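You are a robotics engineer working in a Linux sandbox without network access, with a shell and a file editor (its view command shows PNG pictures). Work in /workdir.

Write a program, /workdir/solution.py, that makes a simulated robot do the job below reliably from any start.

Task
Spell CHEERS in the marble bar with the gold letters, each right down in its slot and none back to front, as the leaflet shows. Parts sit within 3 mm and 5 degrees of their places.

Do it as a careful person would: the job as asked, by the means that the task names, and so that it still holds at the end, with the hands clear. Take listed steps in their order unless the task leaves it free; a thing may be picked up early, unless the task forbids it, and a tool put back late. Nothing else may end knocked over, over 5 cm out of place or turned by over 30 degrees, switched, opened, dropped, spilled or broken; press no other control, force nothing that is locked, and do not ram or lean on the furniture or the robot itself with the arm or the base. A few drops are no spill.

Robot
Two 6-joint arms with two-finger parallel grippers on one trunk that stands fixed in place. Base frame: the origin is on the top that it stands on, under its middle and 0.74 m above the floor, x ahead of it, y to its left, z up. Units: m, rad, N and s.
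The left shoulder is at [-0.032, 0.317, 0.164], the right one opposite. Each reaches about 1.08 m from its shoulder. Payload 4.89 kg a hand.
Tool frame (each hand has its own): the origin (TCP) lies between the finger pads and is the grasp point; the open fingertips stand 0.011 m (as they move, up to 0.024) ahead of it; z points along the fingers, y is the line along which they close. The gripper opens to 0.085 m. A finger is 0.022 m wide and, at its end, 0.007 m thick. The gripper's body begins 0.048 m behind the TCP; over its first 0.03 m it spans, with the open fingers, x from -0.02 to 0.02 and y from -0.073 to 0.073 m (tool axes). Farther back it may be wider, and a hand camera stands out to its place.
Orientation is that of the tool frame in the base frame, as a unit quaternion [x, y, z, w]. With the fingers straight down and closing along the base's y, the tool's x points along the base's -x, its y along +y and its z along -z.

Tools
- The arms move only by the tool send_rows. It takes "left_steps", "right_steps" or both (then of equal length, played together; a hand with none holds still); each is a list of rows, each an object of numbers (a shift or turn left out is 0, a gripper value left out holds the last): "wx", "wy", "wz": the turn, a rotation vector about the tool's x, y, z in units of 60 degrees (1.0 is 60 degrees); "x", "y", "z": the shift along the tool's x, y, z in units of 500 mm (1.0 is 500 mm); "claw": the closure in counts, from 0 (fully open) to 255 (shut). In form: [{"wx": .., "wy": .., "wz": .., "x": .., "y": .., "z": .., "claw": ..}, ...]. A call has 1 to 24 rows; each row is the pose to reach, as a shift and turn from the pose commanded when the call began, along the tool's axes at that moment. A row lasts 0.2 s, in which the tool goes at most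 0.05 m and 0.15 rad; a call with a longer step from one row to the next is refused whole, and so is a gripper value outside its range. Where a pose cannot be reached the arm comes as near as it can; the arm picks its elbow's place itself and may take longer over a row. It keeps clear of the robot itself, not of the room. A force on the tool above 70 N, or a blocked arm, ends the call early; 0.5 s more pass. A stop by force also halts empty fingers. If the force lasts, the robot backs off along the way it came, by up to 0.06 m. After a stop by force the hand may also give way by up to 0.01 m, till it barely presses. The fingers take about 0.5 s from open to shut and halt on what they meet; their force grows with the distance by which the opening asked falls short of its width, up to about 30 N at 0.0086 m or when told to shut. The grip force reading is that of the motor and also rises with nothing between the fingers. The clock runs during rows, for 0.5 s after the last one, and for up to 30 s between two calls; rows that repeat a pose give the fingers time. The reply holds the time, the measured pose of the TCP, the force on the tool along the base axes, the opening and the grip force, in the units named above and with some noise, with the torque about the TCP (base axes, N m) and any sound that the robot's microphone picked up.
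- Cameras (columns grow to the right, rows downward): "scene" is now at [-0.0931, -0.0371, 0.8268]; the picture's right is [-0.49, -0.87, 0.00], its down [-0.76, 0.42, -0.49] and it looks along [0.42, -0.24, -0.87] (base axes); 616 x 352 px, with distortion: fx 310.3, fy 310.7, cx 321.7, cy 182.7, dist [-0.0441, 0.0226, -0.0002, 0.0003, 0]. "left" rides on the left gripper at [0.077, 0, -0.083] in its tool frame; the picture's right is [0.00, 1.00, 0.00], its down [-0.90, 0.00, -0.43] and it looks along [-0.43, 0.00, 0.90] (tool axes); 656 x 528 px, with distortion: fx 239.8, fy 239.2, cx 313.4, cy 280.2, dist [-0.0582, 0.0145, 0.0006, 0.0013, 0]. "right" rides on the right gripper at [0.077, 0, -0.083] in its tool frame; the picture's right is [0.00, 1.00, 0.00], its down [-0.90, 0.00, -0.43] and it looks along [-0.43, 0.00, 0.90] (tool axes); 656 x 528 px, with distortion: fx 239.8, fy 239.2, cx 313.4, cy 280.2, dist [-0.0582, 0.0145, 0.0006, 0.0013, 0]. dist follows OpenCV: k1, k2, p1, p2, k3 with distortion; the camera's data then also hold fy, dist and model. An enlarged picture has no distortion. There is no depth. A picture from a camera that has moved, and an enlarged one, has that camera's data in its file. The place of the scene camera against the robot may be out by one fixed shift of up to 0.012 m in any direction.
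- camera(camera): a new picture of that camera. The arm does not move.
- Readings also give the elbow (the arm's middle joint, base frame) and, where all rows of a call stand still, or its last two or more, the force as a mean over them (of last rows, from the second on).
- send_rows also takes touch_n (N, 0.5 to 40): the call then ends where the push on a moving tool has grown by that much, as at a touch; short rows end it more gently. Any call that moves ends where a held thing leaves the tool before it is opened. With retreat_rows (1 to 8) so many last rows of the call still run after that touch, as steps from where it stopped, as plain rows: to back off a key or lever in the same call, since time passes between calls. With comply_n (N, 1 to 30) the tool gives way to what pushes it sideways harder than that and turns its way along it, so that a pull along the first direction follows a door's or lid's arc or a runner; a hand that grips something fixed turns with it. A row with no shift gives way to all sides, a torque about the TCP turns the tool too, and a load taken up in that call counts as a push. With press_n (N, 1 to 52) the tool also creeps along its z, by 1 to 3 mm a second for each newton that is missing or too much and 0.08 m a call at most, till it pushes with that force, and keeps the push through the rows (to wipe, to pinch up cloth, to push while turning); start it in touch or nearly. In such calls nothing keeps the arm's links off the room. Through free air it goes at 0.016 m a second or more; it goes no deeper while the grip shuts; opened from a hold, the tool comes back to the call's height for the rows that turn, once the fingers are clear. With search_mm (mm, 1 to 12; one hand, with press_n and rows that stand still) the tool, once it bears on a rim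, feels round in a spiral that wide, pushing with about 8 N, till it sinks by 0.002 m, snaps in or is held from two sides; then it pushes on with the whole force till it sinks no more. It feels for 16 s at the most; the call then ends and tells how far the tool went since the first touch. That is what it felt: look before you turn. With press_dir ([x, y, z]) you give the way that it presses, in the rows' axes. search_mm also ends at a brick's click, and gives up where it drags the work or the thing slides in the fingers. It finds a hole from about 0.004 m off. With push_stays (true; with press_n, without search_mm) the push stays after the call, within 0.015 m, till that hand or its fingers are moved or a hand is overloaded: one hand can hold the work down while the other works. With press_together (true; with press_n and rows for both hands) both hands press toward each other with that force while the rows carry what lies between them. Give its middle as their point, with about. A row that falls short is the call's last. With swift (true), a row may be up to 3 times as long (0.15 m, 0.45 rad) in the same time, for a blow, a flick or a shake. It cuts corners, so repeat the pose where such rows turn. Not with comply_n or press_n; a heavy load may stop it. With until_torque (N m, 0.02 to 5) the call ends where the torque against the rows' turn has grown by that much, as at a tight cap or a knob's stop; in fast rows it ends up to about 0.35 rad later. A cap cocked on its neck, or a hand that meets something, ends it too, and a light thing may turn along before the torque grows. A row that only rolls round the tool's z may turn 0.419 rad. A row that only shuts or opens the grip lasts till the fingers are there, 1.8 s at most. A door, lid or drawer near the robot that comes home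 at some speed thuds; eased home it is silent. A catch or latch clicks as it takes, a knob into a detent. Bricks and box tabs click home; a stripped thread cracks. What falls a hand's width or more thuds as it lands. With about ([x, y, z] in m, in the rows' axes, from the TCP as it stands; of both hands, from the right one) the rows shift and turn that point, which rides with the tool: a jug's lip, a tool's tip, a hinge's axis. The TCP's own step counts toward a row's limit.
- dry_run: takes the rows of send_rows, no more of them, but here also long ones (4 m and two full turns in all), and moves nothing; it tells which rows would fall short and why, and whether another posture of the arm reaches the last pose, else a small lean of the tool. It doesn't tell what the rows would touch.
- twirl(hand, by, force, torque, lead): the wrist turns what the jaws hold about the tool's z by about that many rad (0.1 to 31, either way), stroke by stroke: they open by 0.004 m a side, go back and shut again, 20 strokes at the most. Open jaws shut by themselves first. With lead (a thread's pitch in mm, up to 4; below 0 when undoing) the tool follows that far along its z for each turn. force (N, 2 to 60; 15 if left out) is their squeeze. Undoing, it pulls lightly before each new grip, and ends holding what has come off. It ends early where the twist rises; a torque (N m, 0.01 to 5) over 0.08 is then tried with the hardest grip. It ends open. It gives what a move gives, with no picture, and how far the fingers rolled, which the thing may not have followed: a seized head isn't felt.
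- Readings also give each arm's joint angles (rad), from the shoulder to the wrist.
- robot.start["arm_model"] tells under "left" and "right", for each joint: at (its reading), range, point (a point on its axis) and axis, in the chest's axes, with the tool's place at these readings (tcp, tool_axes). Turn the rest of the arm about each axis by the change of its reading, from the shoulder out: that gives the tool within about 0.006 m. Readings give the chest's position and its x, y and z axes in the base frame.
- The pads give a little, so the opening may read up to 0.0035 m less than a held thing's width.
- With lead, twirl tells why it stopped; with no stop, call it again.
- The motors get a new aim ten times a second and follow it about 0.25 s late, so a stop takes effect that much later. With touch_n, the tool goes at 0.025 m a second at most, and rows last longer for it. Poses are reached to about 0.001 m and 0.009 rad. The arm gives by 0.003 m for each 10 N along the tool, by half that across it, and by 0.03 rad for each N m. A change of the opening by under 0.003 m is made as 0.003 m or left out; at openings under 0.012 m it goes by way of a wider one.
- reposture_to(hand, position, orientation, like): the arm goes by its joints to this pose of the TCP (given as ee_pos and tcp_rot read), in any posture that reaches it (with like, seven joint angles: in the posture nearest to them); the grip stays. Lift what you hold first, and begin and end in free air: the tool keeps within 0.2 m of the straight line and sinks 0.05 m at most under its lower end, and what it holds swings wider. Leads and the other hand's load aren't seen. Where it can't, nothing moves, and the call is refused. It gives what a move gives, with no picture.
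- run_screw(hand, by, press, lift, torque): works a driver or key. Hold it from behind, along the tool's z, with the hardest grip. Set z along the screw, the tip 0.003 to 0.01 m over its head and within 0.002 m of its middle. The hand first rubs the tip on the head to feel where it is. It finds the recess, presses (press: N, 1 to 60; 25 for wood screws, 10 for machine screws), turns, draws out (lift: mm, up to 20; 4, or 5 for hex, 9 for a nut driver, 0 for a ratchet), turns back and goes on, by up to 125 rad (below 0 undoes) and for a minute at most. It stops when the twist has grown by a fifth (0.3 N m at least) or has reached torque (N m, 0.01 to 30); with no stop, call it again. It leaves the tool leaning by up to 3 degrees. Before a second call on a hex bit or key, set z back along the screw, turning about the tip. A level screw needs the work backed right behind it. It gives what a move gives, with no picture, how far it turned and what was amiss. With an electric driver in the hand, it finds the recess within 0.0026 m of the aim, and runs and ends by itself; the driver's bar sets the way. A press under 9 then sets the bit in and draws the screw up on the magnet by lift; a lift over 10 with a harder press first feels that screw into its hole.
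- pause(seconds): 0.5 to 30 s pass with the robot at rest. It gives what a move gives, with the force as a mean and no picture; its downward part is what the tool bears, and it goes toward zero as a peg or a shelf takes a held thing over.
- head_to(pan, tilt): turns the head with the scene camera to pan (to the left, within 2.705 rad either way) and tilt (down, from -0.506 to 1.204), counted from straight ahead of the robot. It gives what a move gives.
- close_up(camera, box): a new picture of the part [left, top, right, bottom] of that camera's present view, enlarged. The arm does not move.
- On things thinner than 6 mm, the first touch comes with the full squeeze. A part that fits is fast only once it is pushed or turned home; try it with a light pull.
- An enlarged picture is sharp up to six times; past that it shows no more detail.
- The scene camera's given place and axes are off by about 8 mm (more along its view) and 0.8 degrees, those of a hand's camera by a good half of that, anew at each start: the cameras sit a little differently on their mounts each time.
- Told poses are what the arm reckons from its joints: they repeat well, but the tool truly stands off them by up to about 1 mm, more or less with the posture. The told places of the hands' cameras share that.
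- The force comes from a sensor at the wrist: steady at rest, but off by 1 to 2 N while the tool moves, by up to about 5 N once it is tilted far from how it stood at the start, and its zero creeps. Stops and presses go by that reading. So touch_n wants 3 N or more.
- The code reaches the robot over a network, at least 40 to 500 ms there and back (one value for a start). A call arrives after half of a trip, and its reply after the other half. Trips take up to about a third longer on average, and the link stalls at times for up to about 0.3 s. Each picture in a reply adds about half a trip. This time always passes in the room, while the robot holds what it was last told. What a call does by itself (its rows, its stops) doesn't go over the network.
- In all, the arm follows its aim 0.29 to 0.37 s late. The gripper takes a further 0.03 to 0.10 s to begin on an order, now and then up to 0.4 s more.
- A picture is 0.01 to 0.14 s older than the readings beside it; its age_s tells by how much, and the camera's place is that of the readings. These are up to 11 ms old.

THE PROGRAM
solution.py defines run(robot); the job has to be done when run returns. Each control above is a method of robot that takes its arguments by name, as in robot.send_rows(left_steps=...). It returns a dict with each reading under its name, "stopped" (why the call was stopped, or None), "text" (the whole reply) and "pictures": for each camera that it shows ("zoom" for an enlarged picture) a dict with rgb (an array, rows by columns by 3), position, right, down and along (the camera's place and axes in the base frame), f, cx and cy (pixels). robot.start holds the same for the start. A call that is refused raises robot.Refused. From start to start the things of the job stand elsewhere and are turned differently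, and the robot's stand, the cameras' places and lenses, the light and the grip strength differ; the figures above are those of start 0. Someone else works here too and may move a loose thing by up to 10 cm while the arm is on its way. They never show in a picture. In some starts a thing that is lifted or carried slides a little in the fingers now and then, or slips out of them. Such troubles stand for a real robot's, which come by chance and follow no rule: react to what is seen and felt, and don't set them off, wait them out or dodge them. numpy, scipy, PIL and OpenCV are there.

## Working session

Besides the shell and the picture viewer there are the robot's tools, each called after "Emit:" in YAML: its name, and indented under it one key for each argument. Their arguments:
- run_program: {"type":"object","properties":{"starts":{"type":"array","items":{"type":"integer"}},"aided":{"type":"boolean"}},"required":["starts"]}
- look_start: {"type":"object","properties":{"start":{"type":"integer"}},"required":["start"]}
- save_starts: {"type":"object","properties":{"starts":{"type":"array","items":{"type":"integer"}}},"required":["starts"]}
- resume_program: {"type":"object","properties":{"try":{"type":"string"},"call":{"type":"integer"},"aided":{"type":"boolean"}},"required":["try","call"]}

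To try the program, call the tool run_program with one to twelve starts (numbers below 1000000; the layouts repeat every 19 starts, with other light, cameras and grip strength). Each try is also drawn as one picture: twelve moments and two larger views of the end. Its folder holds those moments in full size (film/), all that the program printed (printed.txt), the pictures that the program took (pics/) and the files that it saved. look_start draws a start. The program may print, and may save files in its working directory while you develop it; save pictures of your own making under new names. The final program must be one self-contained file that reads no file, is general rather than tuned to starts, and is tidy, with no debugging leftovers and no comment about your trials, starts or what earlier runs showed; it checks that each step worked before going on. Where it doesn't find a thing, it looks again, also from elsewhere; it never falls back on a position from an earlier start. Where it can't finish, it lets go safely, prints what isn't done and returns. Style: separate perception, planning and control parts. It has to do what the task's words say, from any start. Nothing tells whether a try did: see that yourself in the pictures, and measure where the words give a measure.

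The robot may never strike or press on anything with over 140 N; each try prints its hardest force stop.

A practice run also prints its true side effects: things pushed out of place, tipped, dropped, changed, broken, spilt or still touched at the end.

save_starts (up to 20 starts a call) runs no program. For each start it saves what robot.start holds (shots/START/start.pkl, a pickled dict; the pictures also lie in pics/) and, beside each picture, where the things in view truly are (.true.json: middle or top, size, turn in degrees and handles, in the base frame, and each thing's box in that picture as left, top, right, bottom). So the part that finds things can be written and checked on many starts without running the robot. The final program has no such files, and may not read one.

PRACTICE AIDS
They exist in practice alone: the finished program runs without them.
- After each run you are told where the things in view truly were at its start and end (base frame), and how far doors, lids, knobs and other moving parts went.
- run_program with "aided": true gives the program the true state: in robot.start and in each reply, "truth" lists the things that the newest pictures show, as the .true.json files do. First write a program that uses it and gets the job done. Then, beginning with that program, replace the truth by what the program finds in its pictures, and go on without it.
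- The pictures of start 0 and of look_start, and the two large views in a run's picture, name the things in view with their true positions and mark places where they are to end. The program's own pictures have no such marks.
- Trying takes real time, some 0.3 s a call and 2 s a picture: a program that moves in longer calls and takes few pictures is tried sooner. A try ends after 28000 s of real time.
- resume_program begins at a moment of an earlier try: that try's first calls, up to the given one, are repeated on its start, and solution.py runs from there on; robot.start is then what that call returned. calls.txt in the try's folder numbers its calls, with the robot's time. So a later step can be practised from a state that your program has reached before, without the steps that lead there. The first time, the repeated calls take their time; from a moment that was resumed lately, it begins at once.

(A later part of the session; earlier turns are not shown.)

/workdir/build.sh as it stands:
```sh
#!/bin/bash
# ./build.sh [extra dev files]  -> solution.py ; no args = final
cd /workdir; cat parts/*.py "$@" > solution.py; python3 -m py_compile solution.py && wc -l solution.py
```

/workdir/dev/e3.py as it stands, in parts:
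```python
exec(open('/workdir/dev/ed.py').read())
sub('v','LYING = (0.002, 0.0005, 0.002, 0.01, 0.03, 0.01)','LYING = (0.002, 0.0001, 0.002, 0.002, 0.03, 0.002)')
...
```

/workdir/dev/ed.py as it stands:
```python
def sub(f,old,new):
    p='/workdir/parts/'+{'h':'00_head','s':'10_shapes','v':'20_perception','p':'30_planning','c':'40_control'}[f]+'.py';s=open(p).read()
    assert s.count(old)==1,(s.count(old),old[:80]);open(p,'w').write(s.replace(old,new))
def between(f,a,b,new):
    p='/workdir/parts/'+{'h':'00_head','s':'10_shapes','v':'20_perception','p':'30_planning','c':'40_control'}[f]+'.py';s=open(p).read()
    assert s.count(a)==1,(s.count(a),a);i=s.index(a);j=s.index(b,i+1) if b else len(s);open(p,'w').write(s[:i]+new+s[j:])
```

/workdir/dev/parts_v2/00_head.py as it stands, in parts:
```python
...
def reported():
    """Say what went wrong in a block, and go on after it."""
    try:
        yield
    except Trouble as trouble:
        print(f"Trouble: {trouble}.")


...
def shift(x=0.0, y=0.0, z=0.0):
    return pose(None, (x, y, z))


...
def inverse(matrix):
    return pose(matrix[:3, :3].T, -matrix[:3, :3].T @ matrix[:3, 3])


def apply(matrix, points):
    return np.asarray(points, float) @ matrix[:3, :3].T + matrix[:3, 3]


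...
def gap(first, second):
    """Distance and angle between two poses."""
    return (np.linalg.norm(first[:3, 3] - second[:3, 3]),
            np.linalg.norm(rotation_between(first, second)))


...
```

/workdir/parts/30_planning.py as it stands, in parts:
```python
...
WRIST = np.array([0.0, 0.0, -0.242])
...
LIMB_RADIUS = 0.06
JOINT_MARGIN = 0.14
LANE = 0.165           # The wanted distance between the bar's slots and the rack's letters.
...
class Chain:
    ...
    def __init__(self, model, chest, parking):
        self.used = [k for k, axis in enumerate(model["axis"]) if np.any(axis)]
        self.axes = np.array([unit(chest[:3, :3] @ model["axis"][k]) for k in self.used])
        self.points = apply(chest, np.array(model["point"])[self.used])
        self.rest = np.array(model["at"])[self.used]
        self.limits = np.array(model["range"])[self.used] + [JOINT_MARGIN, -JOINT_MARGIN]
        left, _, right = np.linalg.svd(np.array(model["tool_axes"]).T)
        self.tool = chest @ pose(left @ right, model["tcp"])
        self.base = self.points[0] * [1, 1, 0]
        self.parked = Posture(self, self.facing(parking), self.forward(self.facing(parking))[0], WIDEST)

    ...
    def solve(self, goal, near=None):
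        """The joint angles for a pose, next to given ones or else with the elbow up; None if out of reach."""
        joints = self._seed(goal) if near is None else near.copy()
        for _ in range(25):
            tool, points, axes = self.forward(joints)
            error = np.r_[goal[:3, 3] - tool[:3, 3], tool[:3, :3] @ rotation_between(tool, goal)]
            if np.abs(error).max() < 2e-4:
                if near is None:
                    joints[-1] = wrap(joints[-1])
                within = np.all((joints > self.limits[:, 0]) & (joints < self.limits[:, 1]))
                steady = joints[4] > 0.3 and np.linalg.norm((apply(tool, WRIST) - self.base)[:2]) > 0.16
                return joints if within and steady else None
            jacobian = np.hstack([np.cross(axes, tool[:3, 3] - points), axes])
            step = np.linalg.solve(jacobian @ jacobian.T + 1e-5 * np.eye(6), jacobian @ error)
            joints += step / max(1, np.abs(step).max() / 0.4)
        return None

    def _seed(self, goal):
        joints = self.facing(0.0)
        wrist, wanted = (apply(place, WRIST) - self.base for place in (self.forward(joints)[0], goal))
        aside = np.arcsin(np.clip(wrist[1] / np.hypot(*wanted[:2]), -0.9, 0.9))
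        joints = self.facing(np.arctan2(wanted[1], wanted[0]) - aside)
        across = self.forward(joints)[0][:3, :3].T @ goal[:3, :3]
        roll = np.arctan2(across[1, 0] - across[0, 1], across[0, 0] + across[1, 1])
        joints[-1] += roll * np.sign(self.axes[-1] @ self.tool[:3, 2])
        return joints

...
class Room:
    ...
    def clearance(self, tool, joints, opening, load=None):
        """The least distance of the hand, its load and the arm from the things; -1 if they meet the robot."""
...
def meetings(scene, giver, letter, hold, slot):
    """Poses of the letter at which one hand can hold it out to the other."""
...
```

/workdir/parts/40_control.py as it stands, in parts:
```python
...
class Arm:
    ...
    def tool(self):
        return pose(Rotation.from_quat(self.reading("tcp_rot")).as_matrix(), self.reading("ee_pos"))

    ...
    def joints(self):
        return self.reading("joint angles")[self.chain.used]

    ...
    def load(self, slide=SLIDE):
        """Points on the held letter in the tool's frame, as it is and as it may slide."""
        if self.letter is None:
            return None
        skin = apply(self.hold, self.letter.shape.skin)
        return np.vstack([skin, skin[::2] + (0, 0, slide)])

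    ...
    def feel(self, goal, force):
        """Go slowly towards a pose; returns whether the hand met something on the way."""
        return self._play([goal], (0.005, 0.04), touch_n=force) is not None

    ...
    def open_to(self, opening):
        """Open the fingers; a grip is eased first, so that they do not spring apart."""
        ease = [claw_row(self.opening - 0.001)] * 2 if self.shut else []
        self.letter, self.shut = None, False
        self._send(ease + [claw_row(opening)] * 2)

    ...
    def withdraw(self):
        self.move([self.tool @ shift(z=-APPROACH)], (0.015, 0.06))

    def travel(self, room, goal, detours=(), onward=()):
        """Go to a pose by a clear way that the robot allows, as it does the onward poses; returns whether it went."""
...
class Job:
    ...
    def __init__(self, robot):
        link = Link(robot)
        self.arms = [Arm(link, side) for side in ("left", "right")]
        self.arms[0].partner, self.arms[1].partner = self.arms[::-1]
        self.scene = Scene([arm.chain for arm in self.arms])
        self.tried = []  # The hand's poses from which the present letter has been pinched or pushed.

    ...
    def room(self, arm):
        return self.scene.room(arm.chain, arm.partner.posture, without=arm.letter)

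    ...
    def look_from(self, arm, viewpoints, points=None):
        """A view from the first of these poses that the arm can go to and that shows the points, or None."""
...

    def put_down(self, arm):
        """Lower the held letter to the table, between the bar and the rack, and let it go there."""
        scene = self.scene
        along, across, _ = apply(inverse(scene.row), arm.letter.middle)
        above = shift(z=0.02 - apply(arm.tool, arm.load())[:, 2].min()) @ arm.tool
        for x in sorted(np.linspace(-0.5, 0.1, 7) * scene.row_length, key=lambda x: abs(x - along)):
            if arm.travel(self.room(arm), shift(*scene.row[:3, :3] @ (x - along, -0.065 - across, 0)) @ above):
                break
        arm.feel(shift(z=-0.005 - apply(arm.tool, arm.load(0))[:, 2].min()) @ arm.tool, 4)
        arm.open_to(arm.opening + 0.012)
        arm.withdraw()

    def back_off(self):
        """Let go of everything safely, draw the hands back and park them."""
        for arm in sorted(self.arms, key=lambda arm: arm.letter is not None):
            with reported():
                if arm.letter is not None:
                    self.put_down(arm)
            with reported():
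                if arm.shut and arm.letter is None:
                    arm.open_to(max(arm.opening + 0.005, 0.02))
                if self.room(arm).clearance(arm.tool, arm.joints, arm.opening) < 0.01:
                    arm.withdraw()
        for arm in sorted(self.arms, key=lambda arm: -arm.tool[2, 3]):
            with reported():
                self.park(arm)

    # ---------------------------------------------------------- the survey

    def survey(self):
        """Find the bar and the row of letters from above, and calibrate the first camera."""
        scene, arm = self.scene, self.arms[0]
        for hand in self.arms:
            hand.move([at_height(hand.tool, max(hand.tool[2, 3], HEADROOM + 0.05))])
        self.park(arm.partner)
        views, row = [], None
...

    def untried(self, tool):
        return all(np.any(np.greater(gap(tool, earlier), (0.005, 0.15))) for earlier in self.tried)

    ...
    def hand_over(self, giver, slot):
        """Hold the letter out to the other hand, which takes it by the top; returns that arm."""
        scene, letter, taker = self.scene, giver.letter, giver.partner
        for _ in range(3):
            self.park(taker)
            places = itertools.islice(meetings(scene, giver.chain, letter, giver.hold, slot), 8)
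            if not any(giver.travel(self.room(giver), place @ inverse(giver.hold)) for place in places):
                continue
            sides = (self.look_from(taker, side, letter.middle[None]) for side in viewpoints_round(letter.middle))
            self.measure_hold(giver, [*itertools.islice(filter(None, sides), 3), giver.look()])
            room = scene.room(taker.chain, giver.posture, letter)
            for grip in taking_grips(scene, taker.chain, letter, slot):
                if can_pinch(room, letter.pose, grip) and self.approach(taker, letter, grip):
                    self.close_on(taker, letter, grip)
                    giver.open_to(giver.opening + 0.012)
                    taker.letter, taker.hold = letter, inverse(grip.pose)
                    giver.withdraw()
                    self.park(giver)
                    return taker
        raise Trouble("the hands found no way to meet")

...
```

```bash
cd /workdir; grep -h "dry_run" runs/024*/log.txt | cut -c1-260 | sed -E 's/^ +@[0-9]+ //' | sed -E 's/[0-9]+(\.[0-9]+)?/N/g' | sort | uniq -c | sort -rn | head
```

```text
     11 dry_run {} ["right hand would fall short: row N, N, N, N (row N: the arm would meet the robot's body; short by N m and N rad; another posture of the arm reac"]
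      9 dry_run {} ["right hand would fall short: row N (row N: the arm would meet the robot's body; short by N m and N rad; another posture of the arm reaches the l"]
      3 dry_run {} ["right hand would fall short: row N, N, N, N (row N: the arm would meet the robot's body; short by N m and N rad; another posture of the arm reach"]
      2 dry_run {} ["right hand would fall short: row N, N (row N: the arm would meet the robot's body; short by N m and N rad; another posture of the arm reaches "]
      1 dry_run {} ["right hand would fall short: row N, N, N, N, N, N, N, N (row N: the arm would meet the robot's body; short by N m and N rad; another po"]
      1 dry_run {} ["right hand would fall short: row N, N, N, N, N, N, N (row N: the arm would meet the robot's body; short by N m and N rad; another post"]
      1 dry_run {} ["right hand would fall short: row N, N, N, N, N (row N: the arm would meet the robot's body; short by N m and N rad; another posture of the arm"]
      1 dry_run {} ["right hand would fall short: row N, N, N, N (row N: the arm would meet the robot's body; short by N m and N rad; another posture of the arm rea"]
      1 dry_run {} ["right hand would fall short: row N, N, N, N (row N: the arm would meet the robot's body; short by N m and N rad; another posture of the arm re"]
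      1 dry_run {} ["right hand would fall short: row N (row N: the arm would meet the robot's body; short by N m and N rad; another posture of the arm reaches the"]
```

```bash
cd /workdir; grep -n -B6 -A3 "out of reach" runs/024_start15/log.txt runs/024_start10/log.txt | cut -c1-330 | head -70
```

```text
runs/024_start15/log.txt-110-         carry #317 272,-162,262 272,-162,262 271,-162,262 271,-162,262
runs/024_start15/log.txt-111-      find_in_hand #328-328  -> [(4.6 -0.5 32.9 | 21.8 -3.9 90.1) 0.9615] 
runs/024_start15/log.txt-112-      approach #328-329 [J left H(252.0 -137.1 250.1 | -125.5 -55.8 82.7) G14(-12.0 0.0 56.0 | 180.0 -48.7 180.0)] -> False 
runs/024_start15/log.txt-113-      !! hand_over #329 Trouble('the hands found no way to meet')
runs/024_start15/log.txt-114-    !! pick_up #329 Trouble('the hands found no way to meet')
runs/024_start15/log.txt-115-PRINT #329 Trouble: the hands found no way to meet.
runs/024_start15/log.txt:116:           @330 send_rows {'touch_n': 4} ['right hand out of reach, approached as far as the arm can: row 19 (row 19: the arm would meet the other arm; short by 0.004 m and 0.0 rad)', 'F [-0.3, 1.9, 0.9] T [-0.31, -0.08, 0.16] w 0.0243 at [0.2708, -0.1613, 0.1735]']
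runs/024_start15/log.txt:117:           @331 send_rows {'touch_n': 4} ['right hand out of reach, approached as far as the arm can: row 1 (row 1: the arm would meet the other arm; short by 0.034 m and 0.0 rad)', 'F [0.0, 1.9, 0.9] T [-0.32, -0.07, 0.19] w 0.0243 at [0.2708, -0.1613, 0.1736]']
runs/024_start15/log.txt-118-      feel #329-331 [right (270.7 -161.5 56.0 | 115.9 -17.6 -159.3) 4] -> False (270.8 -161.3 173.6 | 115.9 -17.6 -159.3) F [0.  1.9 0.9]
runs/024_start15/log.txt:119:         @333 send_rows {} ['right hand out of reach, approached as far as the arm can: row 1 (row 1: the arm would meet the other arm; short by 0.013 m and 0.0 rad)', 'F [-0.2, 1.9, 1.1] T [-0.3, -0.07, 0.17] w 0.0359 at [0.2708, -0.1613, 0.1735]']
runs/024_start15/log.txt:120:      !! put_down #333 Trouble('the right arm did not get there: out of reach')
runs/024_start15/log.txt:121:PRINT #333 Trouble: the right arm did not get there: out of reach.
runs/024_start15/log.txt:122:       @334 send_rows {} ['right hand out of reach, approached as far as the arm can: row 1 (row 1: the arm would meet the other arm; short by 0.013 m and 0.0 rad)', 'F [-0.2, 1.9, 1.1] T [-0.29, -0.07, 0.17] w 0.0359 at [0.2708, -0.1613, 0.1735]']
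runs/024_start15/log.txt:123:PRINT #334 Trouble: the right arm did not get there: out of reach.
runs/024_start15/log.txt-124-  back_off #329-339 [J] -> None 
runs/024_start15/log.txt-125-    find_bar #357-357  -> (123.7 -85.8 28.0 | 0.0 0.0 -85.4) 
runs/024_start15/log.txt-126-    gold_lumps #357-357  -> [[ 0.1905 -0.0153  0.0194]] 
--
runs/024_start10/log.txt-222-    gold_lumps #652-652  -> [[ 0.2153 -0.3292  0.0264] [ 0.2503 -0.2799  0.0133]] 
runs/024_start10/log.txt-223-    find_loose #652-652  -> [(179.9 -312.4 11.6 | 74.9 0.3 69.5) 0.9375] 
runs/024_start10/log.txt-224-  find #635-652  -> None E(179.9 -312.4 11.6 | 74.9 0.3 69.5) mid [ 0.2075 -0.3227  0.0195] TRUE e [0.207, -0.322, 0.019] {'yaw': 69.0, 'tilt': 75}
runs/024_start10/log.txt-225-  pick_up #652-652 [J E(179.9 -312.4 11.6 | 74.9 0.3 69.5) 3 [(290.3 -327.5 80.1 | -179.9 -0.3 90.0)]] -> None 
runs/024_start10/log.txt-226-    feel #659-660 [left (235.7 -308.6 58.6 | -159.9 0.0 -0.3) 4] -> False (235.2 -309.3 58.8 | -160.1 -0.0 -0.5) F [-1.1 -0.7  1.5]
runs/024_start10/log.txt-227-    feel #660-661 [left (235.5 -344.6 58.8 | -159.9 0.0 -0.3) 8] -> False (235.7 -344.2 58.6 | -160.1 0.0 0.0) F [-1.   0.1  0.3]
runs/024_start10/log.txt:228:       @662 send_rows {} ["left hand out of reach, approached as far as the arm can: row 4 (row 4: the arm would meet the robot's body; short by 0.01 m and 0.0 rad)", 'F [-1.2, -0.1, 0.9] T [-0.03, -0.08, -0.06] w 0.0 at [0.2359, -0.3587, 0.0987]']
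runs/024_start10/log.txt:229:    !! shove #662 Trouble('the left arm did not get there: out of reach')
runs/024_start10/log.txt:230:PRINT #662 Trouble: the left arm did not get there: out of reach.
runs/024_start10/log.txt-231-  back_off #662-665 [J] -> None 
runs/024_start10/log.txt-232-    find_bar #684-684  -> None 
runs/024_start10/log.txt-233-    gold_lumps #684-684  -> [[ 0.215  -0.3293  0.0271]] 
```

```bash
cd /workdir; cat > /tmp/e.py <<'EOF'
exec(open('/workdir/dev/ed.py').read())
sub('p','''        self.limits = np.array(model["range"])[self.used] + [JOINT_MARGIN, -JOINT_MARGIN]
''','''        self.limits = np.array(model["range"])[self.used]
''')
sub('p','''                within = np.all((joints > self.limits[:, 0]) & (joints < self.limits[:, 1]))
                steady = joints[4] > 0.3 and np.linalg.norm((apply(tool, WRIST) - self.base)[:2]) > 0.16
                return joints if within and steady else None
''','''                return joints if self._leeway(joints, tool) > (0.03 if near is None else 0) else None
''')
sub('p','''    def _seed(self, goal):
''','''    def _leeway(self, joints, tool):
        """Roughly the angle that is left before a joint nears its end, or the posture a singular one."""
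        ends = np.minimum(joints - self.limits[:, 0], self.limits[:, 1] - joints).min() - JOINT_MARGIN
        return min(ends, joints[4] - 0.27, np.linalg.norm((apply(tool, WRIST) - self.base)[:2]) / 0.155 - 1)

    def _seed(self, goal):
''')
sub('p','JOINT_MARGIN = 0.14','JOINT_MARGIN = 0.11')
between('c','    def put_down(self, arm):','    # ---------------------------------------------------------- the survey','''    def put_down(self, arm):
        """Lower the held letter to the table, between the bar and the rack, and let it go there."""
        scene = self.scene
        along, across, _ = apply(inverse(scene.row), arm.letter.middle)
        above = shift(z=0.02 - apply(arm.tool, arm.load())[:, 2].min()) @ arm.tool
        for x in sorted(np.linspace(-0.5, 0.1, 7) * scene.row_length, key=lambda x: abs(x - along)):
            if arm.travel(self.room(arm), shift(*scene.row[:3, :3] @ (x - along, -0.07 - across, 0)) @ above):
                break
        arm.feel(shift(z=-0.005 - apply(arm.tool, arm.load(0))[:, 2].min()) @ arm.tool, 4)
        arm.open_to(arm.opening + 0.012)
        arm.withdraw()

    def stand_clear(self, arm):
        """Open an empty hand that is shut, and draw it back from whatever it is close to."""
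        if arm.shut:
            arm.open_to(max(arm.opening + 0.005, 0.02))
        if self.room(arm).clearance(arm.tool, arm.joints, arm.opening) < 0.01:
            arm.withdraw()

    def back_off(self):
        """Let go of everything safely, draw the hands back and park them."""
        empty = sorted((arm for arm in self.arms if arm.letter is None), key=lambda arm: -arm.tool[2, 3])
        laden = [arm for arm in self.arms if arm.letter is not None]
        for step, arm in [*itertools.product((self.stand_clear, self.park), empty),
                          *itertools.product((self.put_down, self.park), laden)]:
            with reported():
                step(arm)

''')
between('c','''            places = itertools.islice(meetings(scene, giver.chain''','''            sides = (self.look_from(taker''','''            for place in itertools.islice(filter(self.untried, meetings(scene, giver.chain, letter, giver.hold, slot)), 12):
                if giver.travel(self.room(giver), place @ inverse(giver.hold)):
                    self.tried.append(place)
                    break
''')
sub('c',"        self.tried = []  # The hand's poses from which the present letter has been pinched or pushed.","        self.tried = []  # The poses in which the present letter has been pinched, pushed or held out.")
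sub('c','''    def untried(self, tool):
        return all(np.any(np.greater(gap(tool, earlier), (0.005, 0.15))) for earlier in self.tried)''','''    def untried(self, place):
        return all(np.any(np.greater(gap(place, earlier), (0.005, 0.15))) for earlier in self.tried)''')
EOF
python3 /tmp/e.py; grep -n -A26 "def hand_over" parts/40_control.py; python3 dev/t8.py 2>&1 | tail -15
```

```text
464:    def hand_over(self, giver, slot):
465-        """Hold the letter out to the other hand, which takes it by the top; returns that arm."""
466-        scene, letter, taker = self.scene, giver.letter, giver.partner
467-        for _ in range(3):
468-            self.park(taker)
469-            for place in itertools.islice(filter(self.untried, meetings(scene, giver.chain, letter, giver.hold, slot)), 12):
470-                if giver.travel(self.room(giver), place @ inverse(giver.hold)):
471-                    self.tried.append(place)
472-                    break
473-            sides = (self.look_from(taker, side, letter.middle[None]) for side in viewpoints_round(letter.middle))
474-            self.measure_hold(giver, [*itertools.islice(filter(None, sides), 3), giver.look()])
475-            room = scene.room(taker.chain, giver.posture, letter)
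476-            for grip in taking_grips(scene, taker.chain, letter, slot):
477-                if can_pinch(room, letter.pose, grip) and self.approach(taker, letter, grip):
478-                    self.close_on(taker, letter, grip)
479-                    giver.open_to(giver.opening + 0.012)
480-                    taker.letter, taker.hold = letter, inverse(grip.pose)
481-                    giver.withdraw()
482-                    self.park(giver)
483-                    return taker
484-        raise Trouble("the hands found no way to meet")
485-
486-    # ------------------------------------------------- putting a letter in
487-
488-    def measure_hold(self, arm, views, floor=-1.0):
489-        letter = arm.letter
490-        views = [view.blank_out(self.scene.others(letter)) for view in views]
  E right 0.0 0.0 -0.0) True 220,-74,132 220,-55,132   watch 0 True True
  E right 0.0 0.0 -0.0) True 250,-378,137 250,-121,137   watch 0 True True
  R right 0.0 -11.5 -0.0) True 220,-226,132 220,-187,132   watch 0 True True
  S right 0.0 -22.9 -0.0) True 220,-150,132 220,-253,132   watch 2 True False
-0.074 (0.135, -0.078, -90)
  C right 180.0 22.9 0.0) True None   watch 0 True True
  S right 0.0 -22.9 -0.0) True 220,-150,132 220,-243,132   watch 36 True True
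-0.074 (0.115, -0.096, -86)
  C right 180.0 11.5 -0.0) True 250,-518,137 250,84,137   watch 0 True True
  R right 0.0 -11.5 -0.0) True 220,-226,132 220,-191,132   watch 0 True True
  S right 0.0 -22.9 -0.0) False 220,-150,132 220,-257,132   watch 0 True False
-0.074 (0.115, -0.096, -94)
  C right 180.0 22.9 0.0) True 250,-518,137 250,77,137   watch 0 True True
  R right 0.0 -11.5 -0.0) True 220,-226,132 220,-198,132   watch 0 True True
  S right 0.0 -22.9 -0.0) False 220,-150,132 220,-264,132   watch 2 True False
```

```bash
cd /workdir; cat > /tmp/e.py <<'EOF'
exec(open('/workdir/dev/ed.py').read())
sub('c','''            for place in itertools.islice(filter(self.untried, meetings(scene, giver.chain, letter, giver.hold, slot)), 12):
                if giver.travel(self.room(giver), place @ inverse(giver.hold)):
                    self.tried.append(place)
                    break
''','''            places = itertools.islice(filter(self.untried, meetings(scene, giver.chain, letter, giver.hold, slot)), 12)
            place = next((each for each in places if giver.travel(self.room(giver), each @ inverse(giver.hold))), None)
            if place is None:
                break
            self.tried.append(place)
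''')
EOF
python3 /tmp/e.py; cat dev/t8.py; python3 dev/t8.py 2>&1 | grep -B3 None
```

```text
exec(open('/workdir/dev/sc.py').read())
for y0,bar,ixs in ((-.024,(.127,-.087,-90.8),range(6)),(-.074,(.127,-.087,-90.8),range(6)),(-.074,(.135,-.078,-90),(0,5)),(-.074,(.115,-.096,-86),(0,4,5)),(-.074,(.115,-.096,-94),(0,4,5))):
  print(y0,bar)
  for ix in ixs:
    L=setup(y0,bar,ix);slot=slot_pose(sc.bar,ix);t=time.time()
    ch,g,_=next(ways_to_take(sc,L,slot));room=sc.room(ch,without=L);hold=inverse(g.pose)
    start=shift(z=.052)@L.pose@g.pose;goal=slot@shift(y=.052,z=.045)@g.pose
    skin=apply(hold,L.shape.skin);load=np.vstack([skin,skin[::2]+(0,0,SLIDE)])
    w=next(routes(room,start,ch.solve(start),goal,.014,load,lanes(sc.row,start,goal)),None)
    print(' ',L.shape.name,NAME[ch],fmt(g.pose)[18:],can_put_in(room,slot,g,.25),w and ' '.join('%.0f,%.0f,%.0f'%tuple(p[:3,3]*1000) for p in [w[0],w[-2]]),end='')
    L.pose=goal@hold;oc=sc.partner(ch);r2=sc.room(oc,Posture(ch,ch.solve(goal),goal,.014));t=time.time()
    pts=np.vstack([letter_bounds(p,0)[::2] for p in (L.pose,slot)])
    for k,v in enumerate(face_viewpoints(slot@pose(rot_z(np.pi)),(.42,.48,.36))):
        if r2.allows([v],.03,.012) and r2.in_sight(v,pts):
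            w=next(routes(r2,oc.parked.tool,oc.solve(oc.parked.tool),v,.03),None)
            if w:
                r3=sc.room(ch,Posture(oc,oc.solve(v),v,.03),L)
                print('   watch',k,can_put_in(r3,slot,g,0),can_put_in(r3,slot,g,.25));break
    else: print('   NO WATCH')
  R right 0.0 -11.5 -0.0) True 220,-226,132 220,-187,132   watch 0 True True
  S right 0.0 -22.9 -0.0) True 220,-150,132 220,-253,132   watch 2 True False
-0.074 (0.135, -0.078, -90)
  C right 180.0 22.9 0.0) True None   watch 0 True True
```

```bash
cd /workdir; ./build.sh dev/wrap.py
```

```text
1901 solution.py
```

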